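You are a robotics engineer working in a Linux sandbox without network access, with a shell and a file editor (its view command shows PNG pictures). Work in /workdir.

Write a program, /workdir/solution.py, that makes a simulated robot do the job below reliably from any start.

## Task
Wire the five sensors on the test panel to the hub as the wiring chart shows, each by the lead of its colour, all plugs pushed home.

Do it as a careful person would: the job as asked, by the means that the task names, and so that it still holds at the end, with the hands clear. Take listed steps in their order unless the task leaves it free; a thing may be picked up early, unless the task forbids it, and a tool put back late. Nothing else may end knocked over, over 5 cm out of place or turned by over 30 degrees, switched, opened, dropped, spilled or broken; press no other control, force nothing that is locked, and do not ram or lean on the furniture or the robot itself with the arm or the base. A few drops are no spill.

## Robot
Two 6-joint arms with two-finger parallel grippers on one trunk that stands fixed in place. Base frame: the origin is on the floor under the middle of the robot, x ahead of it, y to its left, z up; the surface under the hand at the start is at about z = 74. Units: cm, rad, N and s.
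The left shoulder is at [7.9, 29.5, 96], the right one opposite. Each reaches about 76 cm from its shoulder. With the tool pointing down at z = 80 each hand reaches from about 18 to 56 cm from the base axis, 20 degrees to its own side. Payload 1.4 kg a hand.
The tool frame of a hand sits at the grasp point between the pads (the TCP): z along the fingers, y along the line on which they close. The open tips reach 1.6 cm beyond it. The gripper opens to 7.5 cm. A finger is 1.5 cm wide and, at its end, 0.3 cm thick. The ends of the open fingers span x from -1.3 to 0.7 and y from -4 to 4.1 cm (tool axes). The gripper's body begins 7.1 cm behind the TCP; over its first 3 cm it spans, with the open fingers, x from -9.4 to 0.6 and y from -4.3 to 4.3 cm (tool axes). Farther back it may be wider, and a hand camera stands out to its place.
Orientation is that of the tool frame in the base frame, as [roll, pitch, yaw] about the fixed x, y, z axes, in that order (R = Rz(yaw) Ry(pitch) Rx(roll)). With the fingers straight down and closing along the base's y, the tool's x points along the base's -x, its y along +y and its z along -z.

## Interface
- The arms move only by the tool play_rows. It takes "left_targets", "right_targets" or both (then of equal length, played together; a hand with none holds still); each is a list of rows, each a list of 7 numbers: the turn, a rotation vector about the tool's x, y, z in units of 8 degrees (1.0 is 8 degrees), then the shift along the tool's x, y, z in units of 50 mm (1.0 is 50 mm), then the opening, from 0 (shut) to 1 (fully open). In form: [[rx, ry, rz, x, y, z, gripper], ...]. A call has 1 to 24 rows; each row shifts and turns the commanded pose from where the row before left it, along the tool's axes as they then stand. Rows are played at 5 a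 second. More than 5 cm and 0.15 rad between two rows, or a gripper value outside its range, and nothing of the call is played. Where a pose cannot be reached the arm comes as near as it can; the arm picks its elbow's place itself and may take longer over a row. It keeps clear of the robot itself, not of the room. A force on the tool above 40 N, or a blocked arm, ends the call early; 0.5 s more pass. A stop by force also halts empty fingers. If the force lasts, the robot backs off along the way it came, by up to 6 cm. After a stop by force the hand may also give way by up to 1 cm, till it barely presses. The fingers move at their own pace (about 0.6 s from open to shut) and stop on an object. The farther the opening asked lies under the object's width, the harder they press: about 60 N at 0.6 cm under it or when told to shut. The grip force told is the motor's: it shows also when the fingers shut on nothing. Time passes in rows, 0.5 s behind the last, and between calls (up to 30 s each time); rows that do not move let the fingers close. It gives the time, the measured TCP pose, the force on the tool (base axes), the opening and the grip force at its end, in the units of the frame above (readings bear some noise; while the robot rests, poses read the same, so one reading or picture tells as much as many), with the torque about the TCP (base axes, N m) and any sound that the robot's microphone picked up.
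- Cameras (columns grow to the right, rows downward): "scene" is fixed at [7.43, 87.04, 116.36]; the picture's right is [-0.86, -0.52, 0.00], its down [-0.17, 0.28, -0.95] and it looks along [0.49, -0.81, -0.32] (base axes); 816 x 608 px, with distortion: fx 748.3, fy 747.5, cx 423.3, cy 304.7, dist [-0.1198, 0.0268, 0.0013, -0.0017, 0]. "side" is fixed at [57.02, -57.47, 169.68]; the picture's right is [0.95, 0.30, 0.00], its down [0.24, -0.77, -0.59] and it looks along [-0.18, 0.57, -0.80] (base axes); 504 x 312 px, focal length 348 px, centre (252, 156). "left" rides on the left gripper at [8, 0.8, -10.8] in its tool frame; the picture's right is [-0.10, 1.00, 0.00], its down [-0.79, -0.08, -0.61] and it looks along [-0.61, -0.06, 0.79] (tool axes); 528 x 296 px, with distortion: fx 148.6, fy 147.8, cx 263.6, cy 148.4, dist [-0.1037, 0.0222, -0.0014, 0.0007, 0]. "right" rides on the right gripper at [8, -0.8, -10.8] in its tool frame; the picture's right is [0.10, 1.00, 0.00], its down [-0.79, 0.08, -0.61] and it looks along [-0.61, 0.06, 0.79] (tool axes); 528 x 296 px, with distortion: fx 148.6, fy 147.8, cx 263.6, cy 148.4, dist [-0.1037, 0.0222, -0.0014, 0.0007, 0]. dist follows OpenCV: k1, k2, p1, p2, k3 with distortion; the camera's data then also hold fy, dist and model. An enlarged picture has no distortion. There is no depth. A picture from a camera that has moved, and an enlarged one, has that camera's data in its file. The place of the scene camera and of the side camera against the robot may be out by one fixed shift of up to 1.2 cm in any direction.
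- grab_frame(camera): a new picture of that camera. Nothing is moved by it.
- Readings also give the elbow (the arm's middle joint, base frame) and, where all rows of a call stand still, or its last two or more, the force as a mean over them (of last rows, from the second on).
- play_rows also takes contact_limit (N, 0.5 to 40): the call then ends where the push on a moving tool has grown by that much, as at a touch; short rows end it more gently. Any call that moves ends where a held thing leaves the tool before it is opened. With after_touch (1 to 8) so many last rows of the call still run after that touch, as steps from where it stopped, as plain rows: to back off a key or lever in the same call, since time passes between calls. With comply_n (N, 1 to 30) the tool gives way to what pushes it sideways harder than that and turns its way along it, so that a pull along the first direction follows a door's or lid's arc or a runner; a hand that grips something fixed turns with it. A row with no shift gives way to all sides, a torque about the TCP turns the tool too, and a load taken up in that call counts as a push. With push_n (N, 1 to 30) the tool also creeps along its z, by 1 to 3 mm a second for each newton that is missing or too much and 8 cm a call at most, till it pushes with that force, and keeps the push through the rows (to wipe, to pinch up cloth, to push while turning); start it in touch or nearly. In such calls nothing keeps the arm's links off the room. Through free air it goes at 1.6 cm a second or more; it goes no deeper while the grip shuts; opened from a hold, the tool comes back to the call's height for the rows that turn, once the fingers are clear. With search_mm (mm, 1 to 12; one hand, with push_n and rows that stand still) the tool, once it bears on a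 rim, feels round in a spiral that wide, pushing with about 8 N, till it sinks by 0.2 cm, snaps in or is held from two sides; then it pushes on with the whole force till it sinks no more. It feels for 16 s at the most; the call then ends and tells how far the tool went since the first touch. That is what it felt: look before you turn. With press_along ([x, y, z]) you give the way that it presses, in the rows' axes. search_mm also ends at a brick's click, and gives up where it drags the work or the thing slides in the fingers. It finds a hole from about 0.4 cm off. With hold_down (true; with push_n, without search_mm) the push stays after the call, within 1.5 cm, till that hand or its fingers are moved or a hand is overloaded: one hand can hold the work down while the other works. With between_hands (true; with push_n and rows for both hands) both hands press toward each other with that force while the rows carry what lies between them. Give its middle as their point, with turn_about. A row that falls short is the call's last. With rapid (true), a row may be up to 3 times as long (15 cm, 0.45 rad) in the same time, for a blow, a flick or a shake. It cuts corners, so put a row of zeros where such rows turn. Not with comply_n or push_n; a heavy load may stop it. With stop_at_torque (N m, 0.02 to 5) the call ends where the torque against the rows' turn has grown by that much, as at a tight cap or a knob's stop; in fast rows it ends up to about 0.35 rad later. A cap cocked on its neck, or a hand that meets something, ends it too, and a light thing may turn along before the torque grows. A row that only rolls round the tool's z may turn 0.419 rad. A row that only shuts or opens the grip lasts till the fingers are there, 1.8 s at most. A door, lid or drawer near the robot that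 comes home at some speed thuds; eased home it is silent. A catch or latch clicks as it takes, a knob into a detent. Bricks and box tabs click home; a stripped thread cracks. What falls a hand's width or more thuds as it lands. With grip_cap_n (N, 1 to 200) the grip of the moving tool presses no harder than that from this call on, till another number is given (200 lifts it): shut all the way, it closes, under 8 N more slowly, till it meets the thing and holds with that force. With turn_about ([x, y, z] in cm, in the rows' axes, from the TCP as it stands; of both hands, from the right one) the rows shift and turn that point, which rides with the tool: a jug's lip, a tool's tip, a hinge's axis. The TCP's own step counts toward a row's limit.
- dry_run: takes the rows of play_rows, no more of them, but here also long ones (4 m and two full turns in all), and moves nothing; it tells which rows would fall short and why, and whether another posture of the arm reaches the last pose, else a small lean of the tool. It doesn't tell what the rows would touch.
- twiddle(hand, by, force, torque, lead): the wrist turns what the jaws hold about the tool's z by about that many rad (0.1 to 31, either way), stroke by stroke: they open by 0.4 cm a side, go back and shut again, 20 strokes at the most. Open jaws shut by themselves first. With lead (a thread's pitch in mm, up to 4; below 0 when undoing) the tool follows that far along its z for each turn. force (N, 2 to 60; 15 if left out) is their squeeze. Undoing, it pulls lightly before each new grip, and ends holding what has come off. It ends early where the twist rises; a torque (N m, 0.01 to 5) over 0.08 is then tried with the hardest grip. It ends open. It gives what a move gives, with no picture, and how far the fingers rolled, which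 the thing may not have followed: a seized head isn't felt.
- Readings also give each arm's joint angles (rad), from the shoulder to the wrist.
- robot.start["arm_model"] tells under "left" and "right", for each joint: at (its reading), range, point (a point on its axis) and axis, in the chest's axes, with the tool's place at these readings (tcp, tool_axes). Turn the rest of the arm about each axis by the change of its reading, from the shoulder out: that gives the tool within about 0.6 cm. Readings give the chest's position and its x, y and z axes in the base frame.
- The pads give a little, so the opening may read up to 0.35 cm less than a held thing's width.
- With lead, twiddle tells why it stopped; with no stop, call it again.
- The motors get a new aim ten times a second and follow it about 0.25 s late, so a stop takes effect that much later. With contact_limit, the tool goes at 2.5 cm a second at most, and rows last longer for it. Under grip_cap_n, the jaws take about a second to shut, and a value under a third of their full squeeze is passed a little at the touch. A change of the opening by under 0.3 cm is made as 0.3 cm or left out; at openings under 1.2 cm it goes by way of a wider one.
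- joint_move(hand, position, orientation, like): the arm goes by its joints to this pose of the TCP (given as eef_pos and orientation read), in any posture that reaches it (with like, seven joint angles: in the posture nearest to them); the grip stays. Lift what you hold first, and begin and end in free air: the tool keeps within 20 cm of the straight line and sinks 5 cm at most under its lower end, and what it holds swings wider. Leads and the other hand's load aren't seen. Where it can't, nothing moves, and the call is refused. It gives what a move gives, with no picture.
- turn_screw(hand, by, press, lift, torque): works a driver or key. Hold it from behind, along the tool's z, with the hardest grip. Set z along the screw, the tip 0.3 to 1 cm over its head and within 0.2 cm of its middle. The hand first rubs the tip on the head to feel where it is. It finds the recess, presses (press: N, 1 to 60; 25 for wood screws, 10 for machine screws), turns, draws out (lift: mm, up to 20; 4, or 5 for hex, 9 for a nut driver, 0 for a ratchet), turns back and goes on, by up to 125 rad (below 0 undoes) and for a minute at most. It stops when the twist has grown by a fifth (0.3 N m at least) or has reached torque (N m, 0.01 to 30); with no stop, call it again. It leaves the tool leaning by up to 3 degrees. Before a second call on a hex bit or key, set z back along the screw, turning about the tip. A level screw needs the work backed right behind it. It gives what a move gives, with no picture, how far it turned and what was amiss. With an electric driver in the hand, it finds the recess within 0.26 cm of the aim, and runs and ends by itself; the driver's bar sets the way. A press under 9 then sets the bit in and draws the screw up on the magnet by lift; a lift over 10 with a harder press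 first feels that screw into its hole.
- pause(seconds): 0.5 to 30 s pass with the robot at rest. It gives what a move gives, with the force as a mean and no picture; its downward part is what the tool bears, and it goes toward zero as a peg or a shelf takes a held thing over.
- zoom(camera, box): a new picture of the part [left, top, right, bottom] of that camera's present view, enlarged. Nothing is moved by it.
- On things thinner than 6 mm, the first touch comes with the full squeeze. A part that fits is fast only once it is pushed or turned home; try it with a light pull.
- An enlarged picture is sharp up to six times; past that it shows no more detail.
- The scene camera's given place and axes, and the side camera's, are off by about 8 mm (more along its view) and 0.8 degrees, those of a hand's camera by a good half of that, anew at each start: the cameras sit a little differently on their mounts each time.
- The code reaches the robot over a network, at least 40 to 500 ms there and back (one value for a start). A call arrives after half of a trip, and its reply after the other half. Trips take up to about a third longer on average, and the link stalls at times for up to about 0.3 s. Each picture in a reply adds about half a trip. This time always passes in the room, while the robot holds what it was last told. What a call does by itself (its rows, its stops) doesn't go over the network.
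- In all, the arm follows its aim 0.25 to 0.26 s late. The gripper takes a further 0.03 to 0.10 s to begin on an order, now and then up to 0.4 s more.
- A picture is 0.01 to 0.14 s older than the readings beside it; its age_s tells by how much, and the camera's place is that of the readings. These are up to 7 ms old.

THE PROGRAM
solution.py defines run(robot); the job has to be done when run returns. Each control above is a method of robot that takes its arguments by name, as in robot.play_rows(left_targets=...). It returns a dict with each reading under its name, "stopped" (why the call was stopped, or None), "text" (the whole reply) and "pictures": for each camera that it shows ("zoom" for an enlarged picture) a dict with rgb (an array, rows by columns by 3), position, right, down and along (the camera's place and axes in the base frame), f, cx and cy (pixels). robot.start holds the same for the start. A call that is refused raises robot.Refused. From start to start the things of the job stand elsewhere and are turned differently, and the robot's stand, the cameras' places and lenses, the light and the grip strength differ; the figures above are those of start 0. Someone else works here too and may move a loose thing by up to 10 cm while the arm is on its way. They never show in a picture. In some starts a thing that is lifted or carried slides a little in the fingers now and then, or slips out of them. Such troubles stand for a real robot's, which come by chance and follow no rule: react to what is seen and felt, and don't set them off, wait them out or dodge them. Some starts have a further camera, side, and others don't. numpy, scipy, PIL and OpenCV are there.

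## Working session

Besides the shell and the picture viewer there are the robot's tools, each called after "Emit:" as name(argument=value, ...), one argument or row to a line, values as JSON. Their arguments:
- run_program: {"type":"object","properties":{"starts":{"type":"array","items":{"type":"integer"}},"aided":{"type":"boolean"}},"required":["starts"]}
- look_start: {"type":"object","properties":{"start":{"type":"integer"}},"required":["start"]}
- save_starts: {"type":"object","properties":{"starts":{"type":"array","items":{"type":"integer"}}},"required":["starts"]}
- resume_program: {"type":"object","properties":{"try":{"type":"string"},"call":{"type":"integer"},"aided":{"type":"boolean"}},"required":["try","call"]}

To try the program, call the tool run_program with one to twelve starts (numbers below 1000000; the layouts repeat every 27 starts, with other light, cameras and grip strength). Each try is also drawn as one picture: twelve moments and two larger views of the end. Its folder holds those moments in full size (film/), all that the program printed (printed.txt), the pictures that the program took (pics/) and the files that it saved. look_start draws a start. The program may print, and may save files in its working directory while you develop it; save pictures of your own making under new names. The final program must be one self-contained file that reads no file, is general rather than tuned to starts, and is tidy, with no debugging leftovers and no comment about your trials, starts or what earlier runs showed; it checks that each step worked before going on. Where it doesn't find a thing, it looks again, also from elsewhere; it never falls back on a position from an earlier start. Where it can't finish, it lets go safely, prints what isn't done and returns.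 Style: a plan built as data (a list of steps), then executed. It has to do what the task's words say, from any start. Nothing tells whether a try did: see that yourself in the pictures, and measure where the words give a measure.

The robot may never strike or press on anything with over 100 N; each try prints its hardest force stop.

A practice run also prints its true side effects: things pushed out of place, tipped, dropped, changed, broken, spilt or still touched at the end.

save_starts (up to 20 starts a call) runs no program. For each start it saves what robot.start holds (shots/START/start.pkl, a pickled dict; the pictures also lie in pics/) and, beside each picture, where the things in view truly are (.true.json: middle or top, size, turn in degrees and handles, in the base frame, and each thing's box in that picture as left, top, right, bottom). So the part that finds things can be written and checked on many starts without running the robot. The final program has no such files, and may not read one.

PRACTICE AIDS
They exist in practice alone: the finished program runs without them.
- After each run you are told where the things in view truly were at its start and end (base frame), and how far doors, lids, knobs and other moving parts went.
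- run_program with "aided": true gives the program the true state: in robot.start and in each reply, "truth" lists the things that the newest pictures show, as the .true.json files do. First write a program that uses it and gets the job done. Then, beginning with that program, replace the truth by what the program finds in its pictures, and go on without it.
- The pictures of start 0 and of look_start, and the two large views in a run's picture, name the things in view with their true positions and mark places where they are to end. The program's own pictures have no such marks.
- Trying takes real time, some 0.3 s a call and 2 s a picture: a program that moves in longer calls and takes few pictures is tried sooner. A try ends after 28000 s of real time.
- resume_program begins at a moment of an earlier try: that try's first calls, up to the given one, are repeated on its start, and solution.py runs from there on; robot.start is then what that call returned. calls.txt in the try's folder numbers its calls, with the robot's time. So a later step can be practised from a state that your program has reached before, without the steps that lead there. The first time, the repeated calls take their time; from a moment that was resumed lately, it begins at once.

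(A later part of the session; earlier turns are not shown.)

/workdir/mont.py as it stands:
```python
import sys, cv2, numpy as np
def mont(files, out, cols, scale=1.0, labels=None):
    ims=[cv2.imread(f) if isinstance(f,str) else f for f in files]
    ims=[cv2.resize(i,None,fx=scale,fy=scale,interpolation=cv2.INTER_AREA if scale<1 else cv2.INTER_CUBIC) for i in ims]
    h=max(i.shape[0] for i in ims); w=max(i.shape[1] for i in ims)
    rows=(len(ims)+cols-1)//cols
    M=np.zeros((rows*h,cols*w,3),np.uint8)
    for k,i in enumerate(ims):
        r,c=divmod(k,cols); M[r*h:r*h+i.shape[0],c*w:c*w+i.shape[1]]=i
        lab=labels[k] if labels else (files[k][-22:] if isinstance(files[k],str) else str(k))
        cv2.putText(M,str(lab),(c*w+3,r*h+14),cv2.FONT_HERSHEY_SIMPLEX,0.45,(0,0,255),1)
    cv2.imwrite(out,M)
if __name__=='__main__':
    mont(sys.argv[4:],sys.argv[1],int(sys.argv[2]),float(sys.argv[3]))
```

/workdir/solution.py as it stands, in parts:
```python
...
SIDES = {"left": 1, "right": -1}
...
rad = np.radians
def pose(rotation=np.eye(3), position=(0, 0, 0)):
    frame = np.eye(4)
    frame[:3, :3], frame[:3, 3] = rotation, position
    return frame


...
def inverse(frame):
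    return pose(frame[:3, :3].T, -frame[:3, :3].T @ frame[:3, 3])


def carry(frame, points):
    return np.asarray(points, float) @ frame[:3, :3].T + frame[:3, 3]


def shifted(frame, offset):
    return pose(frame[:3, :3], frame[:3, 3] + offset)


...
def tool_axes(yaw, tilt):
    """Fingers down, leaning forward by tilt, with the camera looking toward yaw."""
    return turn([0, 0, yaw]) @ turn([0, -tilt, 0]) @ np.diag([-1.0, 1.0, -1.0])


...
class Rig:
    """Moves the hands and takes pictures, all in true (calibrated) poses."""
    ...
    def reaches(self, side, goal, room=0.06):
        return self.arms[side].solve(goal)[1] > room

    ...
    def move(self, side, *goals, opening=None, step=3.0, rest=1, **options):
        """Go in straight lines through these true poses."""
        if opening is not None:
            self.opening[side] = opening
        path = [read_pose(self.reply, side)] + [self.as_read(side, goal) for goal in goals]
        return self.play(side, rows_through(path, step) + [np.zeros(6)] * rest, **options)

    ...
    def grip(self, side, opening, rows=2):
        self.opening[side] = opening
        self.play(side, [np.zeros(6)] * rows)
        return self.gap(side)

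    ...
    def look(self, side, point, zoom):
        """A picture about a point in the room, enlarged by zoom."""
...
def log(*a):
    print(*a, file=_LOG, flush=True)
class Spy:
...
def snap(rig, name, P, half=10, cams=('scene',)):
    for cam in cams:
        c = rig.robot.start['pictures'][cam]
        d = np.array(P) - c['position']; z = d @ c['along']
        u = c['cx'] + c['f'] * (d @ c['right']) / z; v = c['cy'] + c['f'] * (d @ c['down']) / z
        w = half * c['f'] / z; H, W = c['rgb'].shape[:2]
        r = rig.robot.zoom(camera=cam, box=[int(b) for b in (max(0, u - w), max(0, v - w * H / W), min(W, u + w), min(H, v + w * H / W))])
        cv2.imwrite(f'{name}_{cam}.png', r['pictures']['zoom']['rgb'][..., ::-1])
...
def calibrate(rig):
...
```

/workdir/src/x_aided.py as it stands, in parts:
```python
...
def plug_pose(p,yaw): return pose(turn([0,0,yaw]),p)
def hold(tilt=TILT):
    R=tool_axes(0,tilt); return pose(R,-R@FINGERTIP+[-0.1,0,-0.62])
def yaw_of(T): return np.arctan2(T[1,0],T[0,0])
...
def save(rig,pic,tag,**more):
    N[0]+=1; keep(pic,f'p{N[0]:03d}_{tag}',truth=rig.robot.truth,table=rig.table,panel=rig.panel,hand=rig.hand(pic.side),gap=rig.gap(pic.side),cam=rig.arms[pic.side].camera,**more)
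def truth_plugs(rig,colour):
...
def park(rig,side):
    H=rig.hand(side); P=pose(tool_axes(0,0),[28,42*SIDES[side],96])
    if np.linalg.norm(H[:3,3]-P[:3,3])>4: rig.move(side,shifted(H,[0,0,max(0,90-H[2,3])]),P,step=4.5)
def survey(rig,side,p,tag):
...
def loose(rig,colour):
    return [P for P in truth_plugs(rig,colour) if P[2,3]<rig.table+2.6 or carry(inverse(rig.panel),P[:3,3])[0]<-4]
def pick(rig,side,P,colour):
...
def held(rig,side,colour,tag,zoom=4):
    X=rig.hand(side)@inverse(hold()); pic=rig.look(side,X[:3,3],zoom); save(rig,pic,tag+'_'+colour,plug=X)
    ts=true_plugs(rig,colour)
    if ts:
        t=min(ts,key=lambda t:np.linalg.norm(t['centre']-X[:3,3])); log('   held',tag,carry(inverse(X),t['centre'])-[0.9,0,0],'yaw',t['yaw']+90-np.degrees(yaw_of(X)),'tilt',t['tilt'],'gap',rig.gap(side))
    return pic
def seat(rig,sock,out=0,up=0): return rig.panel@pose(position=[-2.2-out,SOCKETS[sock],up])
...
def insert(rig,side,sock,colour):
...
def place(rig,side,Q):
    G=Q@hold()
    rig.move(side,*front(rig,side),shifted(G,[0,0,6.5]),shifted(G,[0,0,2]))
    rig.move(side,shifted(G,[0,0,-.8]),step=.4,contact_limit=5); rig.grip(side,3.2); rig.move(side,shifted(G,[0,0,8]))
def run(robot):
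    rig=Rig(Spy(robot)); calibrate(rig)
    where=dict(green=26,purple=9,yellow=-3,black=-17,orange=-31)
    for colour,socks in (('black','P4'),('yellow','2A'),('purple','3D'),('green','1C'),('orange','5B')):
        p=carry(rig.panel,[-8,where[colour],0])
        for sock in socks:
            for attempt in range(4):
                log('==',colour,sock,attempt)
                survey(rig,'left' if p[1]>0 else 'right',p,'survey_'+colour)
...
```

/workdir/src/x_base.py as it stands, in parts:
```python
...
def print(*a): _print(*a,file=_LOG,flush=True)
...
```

View /workdir/tmp/a.png

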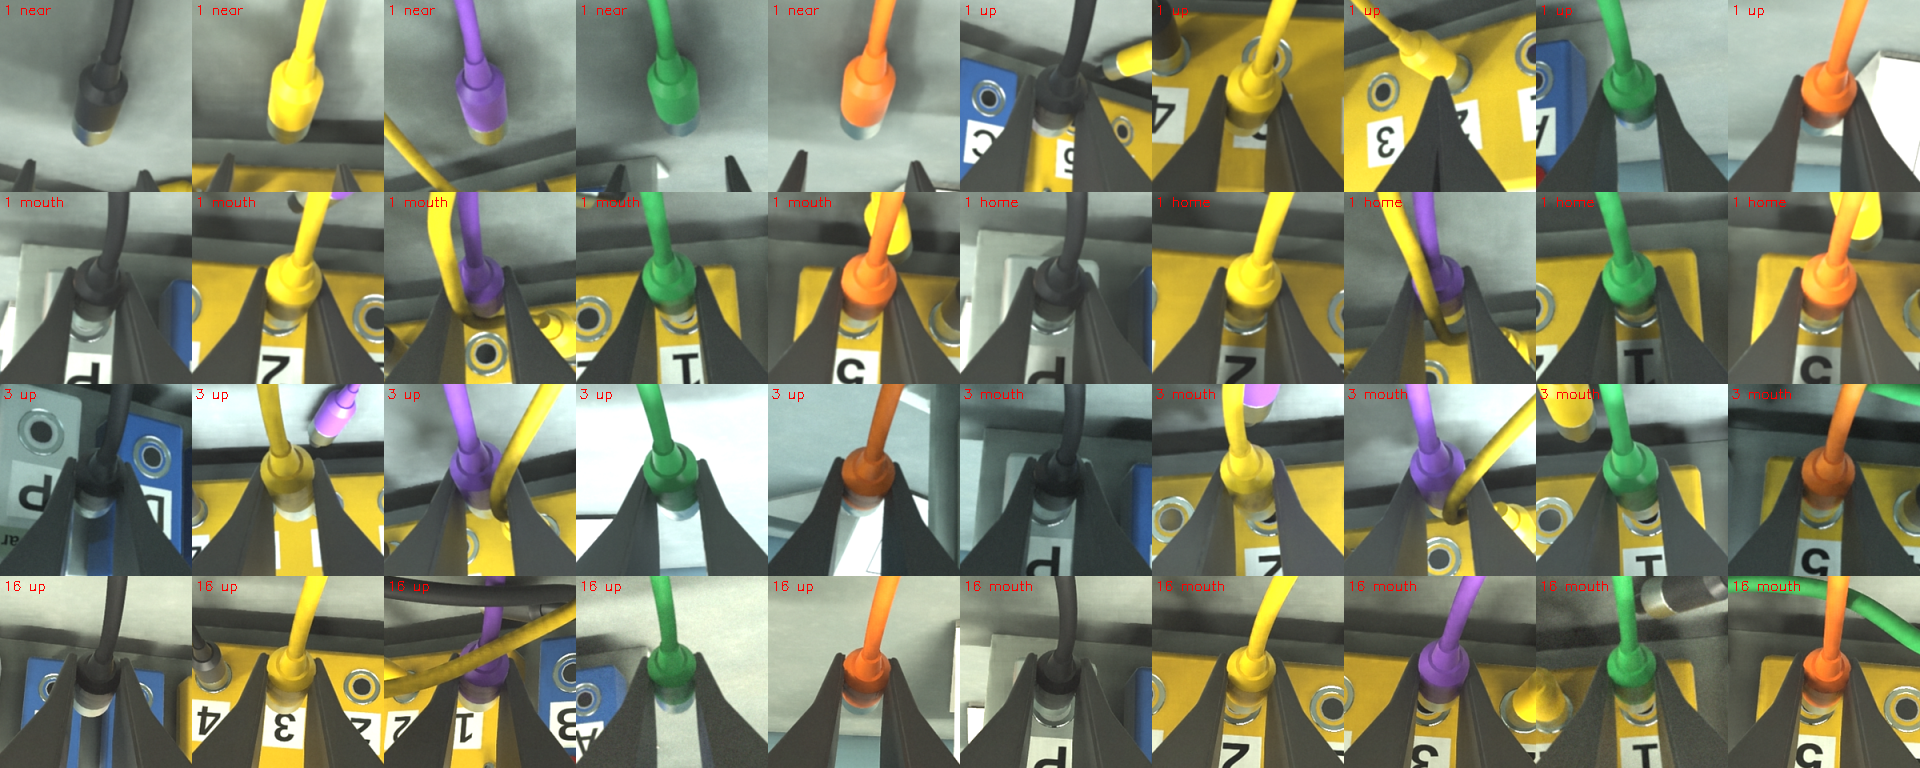

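```bash
cd /workdir; python3 - <<'E'
s=open('src/x_aided.py').read()
s=s[:s.index('def run(robot):')]
open('src/x_aided.py','w').write(s)
E
cat > src/x_exp4.py <<'E'
def rel(rig,colour): return [(carry(inverse(rig.panel),P[:3,3]).round(1).tolist(),round(np.degrees(yaw_of(P)))) for P in truth_plugs(rig,colour)]
def run(robot):
    rig=Rig(Spy(robot)); calibrate(rig)
    for side,s in SIDES.items():
        park(rig,'left' if side=='right' else 'right')
        G=pose(tool_axes(rad(-15*s),rad(52)),carry(rig.panel,[-7,-2.5+7*s,21])); log('chart reach',rig.reaches(side,G))
        rig.move(side,G,opening=7.5); save(rig,rig.look(side,carry(rig.panel,[15,-2.5,7]),1.6),'chart'); 
    for side,y in (('left',32),('left',8),('right',-12),('right',-32)):
        survey(rig,side,carry(rig.panel,[-6,y,0]),'survey'); save(rig,rig.look(side,carry(rig.panel,[-6,y,-4]),1),'wide')
    for colour,y0 in (('yellow',-3),('orange',-31)):
        p=carry(rig.panel,[-8,y0,0]); side='left' if colour=='yellow' else 'right'
        survey(rig,side,p,'survey_'+colour); rig.look(side,p,1)
        Ps=loose(rig,colour); log('==',colour,rel(rig,colour))
        if not Ps: continue
        P=max(Ps,key=lambda P:P[1,3]); P[2,3]=rig.table+.75
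        if not rig.reaches(side,P@hold()): log('UNREACHABLE'); continue
        if not pick(rig,side,P,colour): rig.grip(side,3.2); log('missed'); continue
        X=plug_pose([min(P[0,3],48),P[1,3],rig.table+20],0)
        rig.move(side,X@hold()); held(rig,side,colour,'high'); snap(rig,colour+'_high',X[:3,3]-[3,0,8],22); log('high',rel(rig,colour))
        for k in range(3):
            rig.move(side,shifted(X,[-5,8*(-1)**k,2])@hold()); held(rig,side,colour,'wave')
        if colour=='yellow':
            Q=plug_pose([40,48,rig.table+.75],0); rig.move(side,shifted(Q,[0,0,19])@hold()); held(rig,side,colour,'over')
            place(rig,side,Q); survey(rig,side,Q[:3,3],'placed'); log('placed at',carry(inverse(rig.panel),Q[:3,3]),rel(rig,colour))
        else:
            Q=seat(rig,'2',4,0); rig.move(side,shifted(Q,[0,0,16])@hold()); held(rig,side,colour,'over')
            insert(rig,side,'2',colour); survey(rig,side,Q[:3,3],'placed'); log('inserted at 3.8',rel(rig,colour))
E
cat src/{a_geom,b_panel,c_rig,x_dev,x_aided,x_exp4}.py > solution.py; python3 -c "import solution"
```

```text
(no output)
```

Emit:
run_program(
  starts=[2,4,5,7,9,12,19,22,26,30],
  aided=true,
)

```text
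start 2: the program ran to its end; ended at 171 s after 123 calls; force stops 0; side effects: none; picture: runs/014_start2/film.png
truly, at the start (base frame, cm): yellow lead middle [35.7, 4.5, 74.3]; yellow plug middle [46.3, 3.4, 74.7], turned -111.0 degrees; yellow plug middle [44.3, -1.9, 74.7], turned -111.0 degrees; orange lead middle [39.5, -32.7, 74.3]; orange plug middle [49.9, -30.2, 74.7], turned -92.0 degrees; orange plug middle [49.8, -35.8, 74.7], turned -92.0 degrees; green lead middle [38.5, 37.5, 74.3]; green plug middle [48.9, 35.0, 74.7], turned -118.0 degrees; green plug middle [46.2, 30.1, 74.7], turned -118.0 degrees; purple lead middle [32.8, 20.9, 74.3]; purple plug middle [43.0, 17.9, 74.7], turned -121.0 degrees; purple plug middle [40.1, 13.1, 74.7], turned -121.0 degrees; black lead middle [27.4, -13.6, 74.3]; black plug middle [35.8, -7.1, 74.7], turned -68.0 degrees; black plug middle [38.0, -12.3, 74.7], turned -68.0 degrees; wiring chart middle [68.4, 11.2, 87.3], turned -91.0 degrees
truly, at the end (base frame, cm): yellow lead middle [29.5, 42.3, 74.3]; yellow plug middle [41.5, 47.1, 74.7], turned -88.0 degrees; yellow plug middle [33.8, 29.3, 74.7], turned -152.0 degrees; orange lead middle [34.5, 1.6, 75.6]; orange plug middle [47.6, 6.3, 78.1], turned -90.0 degrees; orange plug middle [35.1, -12.7, 75.6], turned -158.0 degrees; green lead middle [38.5, 37.5, 74.3]; green plug middle [48.9, 35.0, 74.7], turned -118.0 degrees; green plug middle [46.2, 30.1, 74.7], turned -118.0 degrees; purple lead middle [33.5, 22.1, 74.3]; purple plug middle [42.9, 18.0, 74.7], turned -131.0 degrees; purple plug middle [39.9, 13.1, 74.7], turned -130.0 degrees; black lead middle [27.3, -13.5, 74.3]; black plug middle [35.8, -7.1, 74.7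], turned -68.0 degrees; black plug middle [38.0, -12.2, 74.7], turned -69.0 degrees; wiring chart middle [68.4, 11.2, 87.3], turned -91.0 degrees

start 4: the program ran to its end; ended at 183 s after 123 calls; force stops 0; side effects: none; picture: runs/014_start4/film.png
truly, at the start (base frame, cm): yellow lead middle [36.3, -12.5, 74.5]; yellow plug middle [45.9, -8.1, 74.7], turned -79.0 degrees; yellow plug middle [46.9, -13.0, 74.8], turned -80.0 degrees; orange lead middle [35.3, -37.8, 74.3]; orange plug middle [43.4, -30.8, 74.7], turned -64.0 degrees; orange plug middle [45.8, -35.9, 74.7], turned -64.0 degrees; green lead middle [40.3, 21.3, 74.3]; green plug middle [50.6, 18.8, 74.7], turned -119.0 degrees; green plug middle [47.9, 13.9, 74.7], turned -119.0 degrees; purple lead middle [39.9, 4.1, 74.3]; purple plug middle [50.4, 5.6, 74.7], turned -97.0 degrees; purple plug middle [49.7, 0.0, 74.7], turned -97.0 degrees; black lead middle [39.6, -16.1, 74.3]; black plug middle [50.0, -18.8, 74.7], turned -119.0 degrees; black plug middle [47.1, -23.6, 74.7], turned -117.0 degrees
truly, at the end (base frame, cm): yellow lead middle [30.5, 45.7, 74.3]; yellow plug middle [43.2, 47.0, 74.7], turned -96.0 degrees; yellow plug middle [33.5, 33.6, 74.7], turned -154.0 degrees; orange lead middle [38.9, -5.4, 75.4]; orange plug middle [52.6, -3.7, 78.0], turned -90.0 degrees; orange plug middle [38.4, -18.5, 75.2], turned -162.0 degrees; green lead middle [40.3, 21.3, 74.3]; green plug middle [50.6, 18.8, 74.7], turned -119.0 degrees; green plug middle [47.9, 13.9, 74.7], turned -119.0 degrees; purple lead middle [39.9, 4.1, 74.3]; purple plug middle [50.4, 5.6, 74.7], turned -97.0 degrees; purple plug middle [49.7, 0.0, 74.7], turned -97.0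 degrees; black lead middle [39.7, -16.0, 74.3]; black plug middle [50.0, -18.8, 74.7], turned -120.0 degrees; black plug middle [47.1, -23.6, 74.7], turned -119.0 degrees; wiring chart middle [80.3, -15.7, 87.3], turned -87.0 degrees

start 5: the program ran to its end; ended at 143 s after 123 calls; force stops 0; side effects: none; picture: runs/014_start5/film.png
truly, at the start (base frame, cm): yellow lead middle [34.5, -7.4, 74.5]; yellow plug middle [43.3, -2.4, 74.7], turned -75.0 degrees; yellow plug middle [44.8, -4.9, 74.8], turned -65.0 degrees; orange lead middle [42.3, -27.6, 74.3]; orange plug middle [52.8, -29.7, 74.7], turned -116.0 degrees; orange plug middle [50.3, -34.7, 74.7], turned -116.0 degrees; green lead middle [35.3, 24.6, 74.3]; green plug middle [45.9, 23.4, 74.7], turned -111.0 degrees; green plug middle [43.8, 18.2, 74.7], turned -111.0 degrees; purple lead middle [41.5, 2.0, 74.3]; purple plug middle [51.3, 5.2, 74.7], turned -80.0 degrees; purple plug middle [52.3, -0.3, 74.7], turned -80.0 degrees; black lead middle [35.8, -9.3, 74.5]; black plug middle [46.1, -11.9, 74.7], turned -120.0 degrees; black plug middle [43.4, -16.8, 74.7], turned -118.0 degrees
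truly, at the end (base frame, cm): yellow lead middle [29.0, 48.1, 74.2]; yellow plug middle [41.9, 47.1, 74.7], turned -106.0 degrees; yellow plug middle [29.8, 35.8, 74.7], turned -159.0 degrees; orange lead middle [38.5, -1.5, 74.6]; orange plug middle [51.7, 1.0, 74.7], turned -91.0 degrees; orange plug middle [40.1, -14.5, 75.6], turned -158.0 degrees; green lead middle [35.9, 25.9, 74.3]; green plug middle [46.0, 23.4, 74.7], turned -119.0 degrees; green plug middle [43.7, 18.3, 74.7], turned -120.0 degrees; purple lead middle [41.6, 2.0, 74.3]; purple plug middle [51.3, 5.2, 74.7], turned -80.0 degrees; purple plug middle [52.3, -0.6, 74.7], turned -82.0 degrees; black lead middle [35.9, -9.2, 74.3]; black plug middle [46.1, -11.9, 74.7], turned -120.0 degrees; black plug middle [43.4, -16.8, 74.8], turned -122.0 degrees; wiring chart middle [80.8, 6.2, 87.3], turned -77.0 degrees

start 7: the program ran to its end; ended at 146 s after 123 calls; force stops 0; side effects: none; picture: runs/014_start7/film.png
truly, at the start (base frame, cm): yellow lead middle [40.8, -11.9, 74.3]; yellow plug middle [51.2, -9.5, 74.7], turned -92.0 degrees; yellow plug middle [50.9, -15.1, 74.7], turned -92.0 degrees; orange lead middle [42.8, -36.8, 74.3]; orange plug middle [53.4, -36.6, 74.7], turned -104.0 degrees; orange plug middle [52.1, -42.0, 74.7], turned -104.0 degrees; green lead middle [36.5, 21.1, 74.3]; green plug middle [47.1, 19.7, 74.7], turned -112.0 degrees; green plug middle [45.0, 14.6, 74.7], turned -112.0 degrees; purple lead middle [39.8, 5.5, 74.3]; purple plug middle [50.2, 7.9, 74.7], turned -92.0 degrees; purple plug middle [50.0, 2.3, 74.7], turned -92.0 degrees; black lead middle [41.7, -28.0, 74.3]; black plug middle [51.6, -24.0, 74.7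], turned -83.0 degrees; black plug middle [52.3, -29.5, 74.7], turned -83.0 degrees
truly, at the end (base frame, cm): yellow lead middle [28.0, 48.2, 74.2]; yellow plug middle [40.1, 48.6, 74.7], turned -102.0 degrees; yellow plug middle [33.7, 38.4, 74.7], turned -131.0 degrees; orange lead middle [38.1, -8.0, 74.3]; orange plug middle [51.2, -4.1, 74.7], turned -88.0 degrees; orange plug middle [39.5, -21.7, 74.7], turned -161.0 degrees; green lead middle [36.9, 21.9, 74.3]; green plug middle [47.1, 19.7, 74.7], turned -117.0 degrees; green plug middle [44.9, 14.6, 74.7], turned -118.0 degrees; purple lead middle [39.8, 5.5, 74.3]; purple plug middle [50.2, 7.9, 74.7], turned -92.0 degrees; purple plug middle [50.0, 2.3, 74.7], turned -92.0 degrees; black lead middle [42.4, -21.8, 74.3]; black plug middle [52.1, -24.0, 74.7], turned -119.0 degrees; black plug middle [51.0, -28.9, 74.7], turned -118.0 degrees; wiring chart middle [82.2, -3.5, 87.3], turned -103.0 degrees

start 9: the program ran to its end; ended at 156 s after 123 calls; force stops 0; side effects: none; picture: runs/014_start9/film.png
truly, at the start (base frame, cm): yellow lead middle [35.0, -12.5, 74.3]; yellow plug middle [44.8, -8.4, 74.7], turned -83.0 degrees; yellow plug middle [45.6, -13.9, 74.7], turned -83.0 degrees; orange lead middle [32.5, -40.4, 74.3]; orange plug middle [42.4, -36.5, 74.7], turned -83.0 degrees; orange plug middle [43.1, -42.0, 74.7], turned -83.0 degrees; green lead middle [49.6, 25.4, 74.3]; green plug middle [60.2, 26.3, 74.7], turned -101.0 degrees; green plug middle [59.2, 20.7, 74.7], turned -100.0 degrees; purple lead middle [36.5, 1.6, 74.3]; purple plug middle [43.8, 9.4, 74.7], turned -58.0 degrees; purple plug middle [46.7, 4.6, 74.7], turned -58.0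 degrees; black lead middle [34.4, -29.6, 74.3]; black plug middle [41.6, -21.7, 74.7], turned -57.0 degrees; black plug middle [44.6, -26.4, 74.7], turned -57.0 degrees
truly, at the end (base frame, cm): yellow lead middle [28.7, 46.6, 74.3]; yellow plug middle [41.4, 47.5, 74.7], turned -98.0 degrees; yellow plug middle [31.8, 34.8, 74.7], turned -149.0 degrees; orange lead middle [33.7, -6.5, 75.5]; orange plug middle [47.6, -3.7, 78.1], turned -89.0 degrees; orange plug middle [31.9, -20.4, 74.8], turned -171.0 degrees; green lead middle [49.6, 25.4, 74.3]; green plug middle [60.2, 26.3, 74.7], turned -101.0 degrees; green plug middle [59.2, 20.7, 74.7], turned -100.0 degrees; purple lead middle [36.3, 10.3, 74.3]; purple plug middle [46.3, 9.7, 74.7], turned -111.0 degrees; purple plug middle [45.9, 4.6, 74.7], turned -108.0 degrees; black lead middle [34.4, -20.0, 74.3]; black plug middle [44.1, -21.5, 74.7], turned -115.0 degrees; black plug middle [43.9, -26.0, 74.7], turned -111.0 degrees; wiring chart middle [77.3, -5.6, 87.3], turned -95.0 degrees

start 12: the program ran to its end; ended at 138 s after 123 calls; force stops 0; side effects: none; picture: runs/014_start12/film.png
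truly, at the start (base frame, cm): yellow lead middle [33.6, 3.4, 74.3]; yellow plug middle [44.0, 1.2, 74.7], turned -117.0 degrees; yellow plug middle [41.5, -3.8, 74.7], turned -117.0 degrees; orange lead middle [33.0, -22.8, 74.3]; orange plug middle [43.5, -24.8, 74.7], turned -117.0 degrees; orange plug middle [41.0, -29.8, 74.7], turned -117.0 degrees; green lead middle [32.3, 22.0, 74.3]; green plug middle [39.8, 29.1, 74.7], turned -64.0 degrees; green plug middle [43.2, 24.2, 74.7], turned -66.0 degrees; purple lead middle [32.2, 18.0, 74.5]; purple plug middle [42.5, 18.7, 74.8], turned -101.0 degrees; purple plug middle [42.2, 14.2, 74.7], turned -98.0 degrees; black lead middle [32.8, -14.1, 74.3]; black plug middle [43.1, -11.5, 74.7], turned -90.0 degrees; black plug middle [43.1, -17.1, 74.7], turned -90.0 degrees; wiring chart middle [71.1, -3.3, 87.3], turned -81.0 degrees
truly, at the end (base frame, cm): yellow lead middle [28.9, 42.3, 74.3]; yellow plug middle [40.9, 48.2, 74.7], turned -84.0 degrees; yellow plug middle [31.9, 28.4, 74.8], turned -162.0 degrees; orange lead middle [34.4, 1.8, 75.4]; orange plug middle [47.6, 6.3, 78.0], turned -89.0 degrees; orange plug middle [34.5, -12.6, 74.8], turned -166.0 degrees; green lead middle [32.2, 22.5, 74.3]; green plug middle [39.9, 29.3, 74.7], turned -70.0 degrees; green plug middle [43.2, 24.2, 74.7], turned -67.0 degrees; purple lead middle [32.2, 19.7, 74.6]; purple plug middle [42.3, 18.8, 74.8], turned -111.0 degrees; purple plug middle [41.8, 14.8, 74.7], turned -101.0 degrees; black lead middle [33.2, -11.6, 74.3]; black plug middle [43.2, -11.5, 74.7], turned -104.0 degrees; black plug middle [43.1, -16.9, 74.7], turned -109.0 degrees; wiring chart middle [71.1, -3.3, 87.3], turned -81.0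 degrees

start 19: the program ran to its end; ended at 139 s after 123 calls; force stops 0; side effects: none; picture: runs/014_start19/film.png
truly, at the start (base frame, cm): yellow lead middle [34.7, -4.1, 74.4]; yellow plug middle [45.6, -2.0, 74.8], turned -90.0 degrees; yellow plug middle [44.4, -7.1, 74.7], turned -89.0 degrees; orange lead middle [34.8, -34.8, 74.3]; orange plug middle [45.4, -33.4, 74.7], turned -98.0 degrees; orange plug middle [44.6, -39.0, 74.7], turned -98.0 degrees; green lead middle [36.6, 24.6, 74.3]; green plug middle [46.9, 21.7, 74.7], turned -121.0 degrees; green plug middle [44.0, 16.9, 74.7], turned -121.0 degrees; purple lead middle [34.3, -2.2, 74.6]; purple plug middle [36.9, 7.6, 74.7], turned -34.0 degrees; purple plug middle [43.7, 4.7, 74.7], turned -46.0 degrees; black lead middle [33.7, -15.6, 74.3]; black plug middle [44.2, -14.1, 74.7], turned -97.0 degrees; black plug middle [43.6, -19.7, 74.7], turned -97.0 degrees
truly, at the end (base frame, cm): yellow lead middle [29.0, 47.7, 74.2]; yellow plug middle [41.7, 48.1, 74.8], turned -101.0 degrees; yellow plug middle [32.2, 36.0, 74.7], turned -149.0 degrees; orange lead middle [38.7, -2.9, 75.6]; orange plug middle [52.6, 1.3, 78.0], turned -90.0 degrees; orange plug middle [37.1, -17.5, 75.3], turned -168.0 degrees; green lead middle [36.9, 25.0, 74.3]; green plug middle [46.9, 21.6, 74.7], turned -123.0 degrees; green plug middle [44.0, 16.9, 74.7], turned -124.0 degrees; purple lead middle [33.0, 0.9, 74.3]; purple plug middle [35.8, 12.2, 74.7], turned -31.0 degrees; purple plug middle [42.7, 5.9, 74.7], turned -41.0 degrees; black lead middle [33.8, -15.1, 74.3]; black plug middle [44.2, -14.1, 74.7], turned -97.0 degrees; black plug middle [43.6, -19.7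, 74.8], turned -105.0 degrees; wiring chart middle [81.6, -1.3, 87.3], turned -94.0 degrees

start 22: the program ran to its end; ended at 144 s after 123 calls; force stops 0; side effects: none; picture: runs/014_start22/film.png
truly, at the start (base frame, cm): yellow lead middle [34.9, -9.9, 74.3]; yellow plug middle [45.3, -12.0, 74.7], turned -116.0 degrees; yellow plug middle [42.9, -17.0, 74.7], turned -116.0 degrees; orange lead middle [31.4, -37.8, 74.3]; orange plug middle [41.3, -33.8, 74.7], turned -83.0 degrees; orange plug middle [42.0, -39.3, 74.7], turned -83.0 degrees; green lead middle [54.4, 17.5, 74.3]; green plug middle [64.3, 21.3, 74.7], turned -84.0 degrees; green plug middle [64.9, 15.7, 74.7], turned -84.0 degrees; purple lead middle [35.3, -0.8, 74.3]; purple plug middle [44.5, 4.7, 74.7], turned -74.0 degrees; purple plug middle [46.0, -0.6, 74.7], turned -74.0 degrees; black lead middle [33.6, -22.9, 74.3]; black plug middle [44.1, -21.3, 74.7], turned -97.0 degrees; black plug middle [43.5, -26.9, 74.7], turned -97.0 degrees
truly, at the end (base frame, cm): yellow lead middle [28.6, 46.8, 74.3]; yellow plug middle [41.8, 47.8, 74.7], turned -96.0 degrees; yellow plug middle [29.2, 33.9, 74.7], turned -165.0 degrees; orange lead middle [34.1, -11.7, 75.4]; orange plug middle [47.6, -8.7, 78.0], turned -90.0 degrees; orange plug middle [33.5, -25.4, 75.2], turned -167.0 degrees; green lead middle [54.4, 17.5, 74.3]; green plug middle [64.3, 21.3, 74.7], turned -84.0 degrees; green plug middle [64.9, 15.7, 74.7], turned -84.0 degrees; purple lead middle [36.1, 8.1, 74.3]; purple plug middle [45.7, 4.6, 74.7], turned -125.0 degrees; purple plug middle [43.6, 0.2, 74.7], turned -124.0 degrees; black lead middle [33.6, -22.7, 74.3]; black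 plug middle [44.1, -21.3, 74.7], turned -97.0 degrees; black plug middle [43.5, -26.9, 74.7], turned -97.0 degrees; wiring chart middle [74.3, -17.8, 87.3], turned -108.0 degrees

start 26: the program ran to its end; ended at 150 s after 123 calls; force stops 0; side effects: none; picture: runs/014_start26/film.png
truly, at the start (base frame, cm): yellow lead middle [34.3, -13.9, 74.5]; yellow plug middle [42.6, -6.7, 74.7], turned -63.0 degrees; yellow plug middle [44.5, -11.9, 74.8], turned -62.0 degrees; orange lead middle [38.4, -38.6, 74.3]; orange plug middle [49.0, -37.4, 74.7], turned -99.0 degrees; orange plug middle [48.2, -42.9, 74.7], turned -99.0 degrees; green lead middle [51.4, 29.7, 74.3]; green plug middle [61.9, 28.1, 74.7], turned -114.0 degrees; green plug middle [59.7, 23.0, 74.7], turned -114.0 degrees; purple lead middle [41.3, 3.5, 74.3]; purple plug middle [51.4, 7.0, 74.7], turned -86.0 degrees; purple plug middle [51.8, 1.4, 74.7], turned -86.0 degrees; black lead middle [35.6, -16.0, 74.3]; black plug middle [46.4, -16.6, 74.7], turned -108.0 degrees; black plug middle [44.3, -21.8, 74.7], turned -107.0 degrees
truly, at the end (base frame, cm): yellow lead middle [28.7, 46.0, 74.2]; yellow plug middle [41.3, 47.4, 74.7], turned -95.0 degrees; yellow plug middle [32.0, 34.0, 74.7], turned -151.0 degrees; orange lead middle [39.4, -6.5, 75.5]; orange plug middle [52.6, -3.7, 78.0], turned -90.0 degrees; orange plug middle [39.8, -19.9, 75.5], turned -163.0 degrees; green lead middle [51.4, 29.7, 74.3]; green plug middle [61.9, 28.1, 74.7], turned -114.0 degrees; green plug middle [59.7, 23.0, 74.7], turned -114.0 degrees; purple lead middle [41.3, 3.5, 74.3]; purple plug middle [51.4, 7.0, 74.7], turned -86.0 degrees; purple plug middle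 [51.8, 1.4, 74.7], turned -86.0 degrees; black lead middle [35.6, -15.7, 74.3]; black plug middle [46.4, -16.6, 74.7], turned -108.0 degrees; black plug middle [44.3, -21.8, 74.8], turned -111.0 degrees; wiring chart middle [75.2, -21.5, 87.3], turned -84.0 degrees

start 30: the program ran to its end; ended at 139 s after 123 calls; force stops 0; side effects: none; picture: runs/014_start30/film.png
truly, at the start (base frame, cm): yellow lead middle [33.6, 5.3, 74.3]; yellow plug middle [43.4, 9.4, 74.7], turned -83.0 degrees; yellow plug middle [44.1, 3.8, 74.7], turned -82.0 degrees; orange lead middle [48.7, -31.0, 74.3]; orange plug middle [55.4, -22.7, 74.7], turned -54.0 degrees; orange plug middle [58.7, -27.2, 74.7], turned -54.0 degrees; green lead middle [41.6, 37.5, 74.3]; green plug middle [51.7, 41.0, 74.7], turned -86.0 degrees; green plug middle [52.1, 35.4, 74.7], turned -86.0 degrees; purple lead middle [40.9, 16.7, 74.3]; purple plug middle [51.6, 16.7, 74.7], turned -105.0 degrees; purple plug middle [50.2, 11.3, 74.7], turned -105.0 degrees; black lead middle [40.5, -15.1, 74.3]; black plug middle [49.1, -8.8, 74.7], turned -69.0 degrees; black plug middle [51.2, -14.0, 74.7], turned -69.0 degrees
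truly, at the end (base frame, cm): yellow lead middle [29.0, 45.7, 74.3]; yellow plug middle [41.5, 47.7, 74.7], turned -93.0 degrees; yellow plug middle [32.6, 33.6, 74.7], turned -153.0 degrees; orange lead middle [39.1, 7.9, 75.4]; orange plug middle [52.6, 11.3, 78.0], turned -90.0 degrees; orange plug middle [39.7, -5.7, 74.8], turned -154.0 degrees; green lead middle [41.6, 37.5, 74.3]; green plug middle [51.7, 41.0, 74.7], turned -86.0 degrees; green plug middle [52.1, 35.4, 74.7], turned -86.0 degrees; purple lead middle [40.9, 16.7, 74.3]; purple plug middle [51.6, 16.7, 74.7], turned -105.0 degrees; purple plug middle [50.2, 11.3, 74.7], turned -105.0 degrees; black lead middle [40.0, -11.0, 74.3]; black plug middle [49.4, -8.6, 74.7], turned -98.0 degrees; black plug middle [51.1, -13.9, 74.7], turned -90.0 degrees; wiring chart middle [82.6, 9.7, 87.3], turned -98.0 degrees
```

```bash
cd /workdir; for s in 2 4 5 7 9 12 19 22 26 30; do echo "# $s $(grep -E 'held (up|high|wave|over|mouth)' runs/014_start$s/out.txt | python3 -c "
import sys,re
for l in sys.stdin:
    n=[float(x) for x in re.findall(r'-?\d+\.?\d*(?:e-?\d+)?',l)]; print('%s(%.1f %.1f %.1f|%d)'%(l.split()[1][0],n[0],n[1],n[2],n[4]),end=' ')
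")"; grep -E "^high|RESULT|MOVED|missed|chart reach False" runs/014_start$s/out.txt | cut -c1-100 | tr '\n' ' '; echo; done; python3 mont.py tmp/a.png 4 0.75 runs/014_start{2,4,12,22}/yellow_high_scene.png runs/014_start{2,4,12,22}/p001_chart.png runs/014_start{2,4,12,22}/p002_chart.png runs/014_start{2,4,12,22}/p*placed.png
```

```text
# 2 u(-0.0 -0.8 0.1|89) h(-0.4 -0.8 0.1|90) w(-0.4 -0.9 0.2|91) w(-0.6 -0.8 -0.0|91) w(-0.4 -1.0 0.1|90) o(0.3 -0.9 0.3|91) u(0.0 -0.6 0.2|90) h(-0.1 -0.5 0.2|90) w(-0.1 -0.6 0.2|90) w(-0.1 -0.4 0.2|91) w(0.0 -0.7 0.2|90) o(0.3 -0.7 0.1|90) m(0.5 -0.8 0.2|89) 
high [([-4.2, -0.4, 16.2], -2), ([-5.3, -5.5, -2.6], -72)] high [([-2.0, -33.8, 16.1], -2), ([-0.4, -38.8, -2.7], -81)] RESULT orange 2 True [array([-0.3 , -0.78,  0.27]), array([-13.07, -19.6 ,  -2.23])] 
# 4 u(-0.6 -1.3 -0.1|89) h(-0.7 -1.3 -0.1|89) w(-0.3 -1.2 0.0|89) w(-1.0 -0.2 -0.8|89) w(-0.3 -1.1 0.0|89) o(1.6 -1.4 0.1|90) u(-0.1 -0.8 -0.1|89) h(0.4 -1.0 0.1|90) w(0.6 -0.8 0.1|90) w(0.3 -0.9 0.0|91) w(0.6 -0.8 0.0|90) o(1.0 -1.1 -0.3|90) m(1.0 -1.3 0.1|90) 
high [([-9.2, -3.2, 16.2], -2), ([-7.0, -6.4, -2.8], -70)] high [([-11.4, -25.6, 15.7], -2), ([-9.0, -28.9, -2.8], -69)] RESULT orange 2 True [array([ 0.41, -1.37,  0.15]), array([-14.17, -15.79,  -2.65])] 
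# 5 u(-0.2 -0.6 -0.6|90) h(-0.2 -1.0 -0.7|90) w(-0.1 -0.9 -0.6|90) w(-0.1 -0.7 -0.7|90) w(-0.1 -0.9 -0.5|90) o(0.7 -0.9 -0.6|90) u(-0.0 -1.2 -0.2|90) h(-0.4 -0.6 -0.2|90) w(-0.2 -0.6 -0.1|91) w(-0.4 -0.6 -0.2|90) w(-0.2 -0.5 -0.2|90) o(0.1 -0.6 -0.3|90) m(0.1 -0.8 -0.1|89) 
high [([-12.4, -1.9, 15.4], -5), ([-10.1, -3.1, -2.8], -65)] high [([-7.4, -28.0, 15.8], -2), ([-5.3, -33.3, -2.8], -87)] RESULT orange 2 False [array([-1.66, -1.03, -3.25]), array([-13.47, -16.37,  -2.35])] 
# 7 u(-0.1 0.8 -0.5|89) h(0.9 -0.4 1.9|92) w(-2.1 2.6 -4.4|88) w(0.7 -0.4 2.0|91) w(-1.0 1.3 -1.7|89) o(-1.1 0.6 -0.3|89) u(-0.5 0.9 -0.7|87) h(-0.1 1.0 -0.7|88) w(-0.3 0.7 -0.6|88) w(0.0 0.8 -0.6|88) w(-0.3 0.8 -0.6|88) o(-0.8 0.9 -0.9|88) m(-0.9 0.8 -0.5|88) 
high [([-6.3, -1.2, 16.8], 1), ([-5.1, -6.3, -2.9], -90)] high [([-6.3, -27.0, 15.2], 1), ([-4.7, -33.2, -2.9], -77)] RESULT orange 2 False [array([-2.43,  0.46, -3.27]), array([-13.71, -17.41,  -3.27])] 
# 9 u(-0.1 -0.4 -0.1|90) h(-0.1 -0.4 -0.1|90) w(-0.1 -0.5 -0.0|90) w(0.1 -0.2 -0.1|90) w(-0.1 -0.4 0.0|90) o(-0.0 -0.7 -0.1|90) u(0.1 0.1 -0.1|89) h(0.0 -0.2 -0.1|90) w(0.1 -0.2 0.0|91) w(-0.0 0.0 -0.0|89) w(0.1 -0.1 -0.0|90) o(0.2 -0.1 -0.2|90) m(0.2 -0.3 0.1|90) 
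high [([-5.8, -1.7, 15.9], -1), ([-4.2, -6.2, -2.8], -76)] high [([-8.2, -29.5, 15.7], 0), ([-6.6, -34.3, -2.8], -76)] RESULT orange 2 True [array([-0.66, -0.26,  0.09]), array([-16.4 , -16.92,  -3.21])] 
# 12 u(0.3 0.3 -0.2|89) h(0.3 0.2 -0.1|90) w(0.1 -0.0 0.0|91) w(0.4 0.1 -0.3|90) w(0.1 -0.1 -0.1|90) o(-0.3 0.2 -0.0|90) u(-0.3 0.8 0.2|88) h(-0.1 0.6 0.1|89) w(-0.1 0.4 0.1|89) w(0.0 0.6 0.1|89) w(-0.2 0.4 0.1|89) o(-0.3 0.3 0.0|89) m(-0.2 0.4 0.1|89) 
high [([-5.4, -0.4, 15.9], 0), ([-7.6, -6.4, -2.6], -73)] high [([-6.0, -25.9, 16.1], 1), ([-7.8, -32.3, -2.6], -80)] RESULT orange 2 True [array([0.03, 0.39, 0.06]), array([-12.84, -18.67,  -3.14])] 
# 19 u(-0.1 -0.1 -0.2|88) h(-0.1 -0.2 -0.2|88) w(-0.1 -0.2 -0.1|89) w(-0.1 -0.1 -0.2|88) w(-0.1 -0.2 -0.1|88) o(0.4 -0.1 -0.1|88) u(0.0 0.2 -0.1|89) h(-0.1 0.1 -0.0|90) w(-0.0 0.0 -0.1|90) w(-0.1 0.1 -0.1|89) w(-0.0 0.1 -0.1|89) o(0.1 -0.0 -0.2|90) m(0.2 -0.0 -0.0|90) 
high [([-9.0, 0.4, 15.9], -1), ([-8.7, -5.1, -2.9], -102)] high [([-9.4, -30.4, 15.9], 0), ([-9.3, -36.4, -2.8], -75)] RESULT orange 2 True [array([ 0.48, -0.11,  0.02]), array([-15.15, -18.8 ,  -2.68])] 
# 22 u(-0.0 -0.3 -0.2|89) h(-0.1 -0.1 -0.1|90) w(-0.1 -0.2 -0.1|90) w(-0.1 -0.0 -0.1|90) w(-0.0 -0.0 -0.0|90) o(0.6 -0.4 0.1|90) u(0.0 0.1 -0.1|89) h(0.2 0.1 -0.1|89) w(0.1 0.1 -0.1|90) w(0.2 -0.0 -0.2|89) w(0.2 0.1 -0.1|89) o(-0.1 0.2 -0.5|89) m(-0.0 -0.0 -0.0|89) 
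high [([-4.5, 1.0, 16.1], -1), ([-6.4, -4.8, -2.8], -73)] high [([-8.5, -21.4, 15.7], 1), ([-7.2, -26.4, -2.9], -75)] RESULT orange 2 True [array([-0.18, -0.08,  0.  ]), array([-14.25, -16.81,  -2.8 ])] 
# 26 u(-0.1 -0.1 -0.0|90) h(-0.4 -0.3 -0.0|90) w(-0.3 -0.3 -0.1|90) w(-0.2 -0.1 0.0|89) w(-0.4 -0.3 -0.0|90) o(0.1 -0.6 0.0|90) u(0.0 -0.3 0.0|88) h(0.0 -0.0 0.0|89) w(0.1 -0.2 0.1|90) w(-0.1 -0.1 -0.0|89) w(0.1 -0.1 0.1|89) o(0.3 -0.2 -0.1|90) m(0.3 -0.2 0.2|90) 
high [([-12.9, -0.1, 15.9], -1), ([-10.6, -4.0, -2.8], -84)] high [([-6.3, -30.0, 16.0], -1), ([-6.5, -35.7, -2.7], -72)] RESULT orange 2 True [array([-0.4 , -0.21,  0.22]), array([-13.29, -16.34,  -2.28])] 
# 30 u(0.0 -0.4 -0.2|90) h(0.0 -0.5 -0.1|91) w(0.1 -0.3 -0.1|90) w(0.0 -0.2 -0.2|90) w(0.0 -0.4 -0.0|90) o(0.4 -0.4 -0.1|90) u(-0.1 0.1 0.1|89) h(-0.2 -0.2 0.2|90) w(-0.2 -0.2 0.1|90) w(-0.2 0.0 0.2|90) w(-0.2 -0.2 0.1|90) o(-0.1 -0.1 0.2|90) m(-0.1 -0.2 0.1|90) 
high [([-11.3, 0.9, 15.9], -1), ([-10.0, -3.5, -2.8], -77)] high [([-6.7, -31.1, 16.0], 0), ([-7.3, -34.8, -2.7], -76)] RESULT orange 2 True [array([ 0.03, -0.26,  0.07]), array([-12.95, -17.19,  -3.13])] 
```

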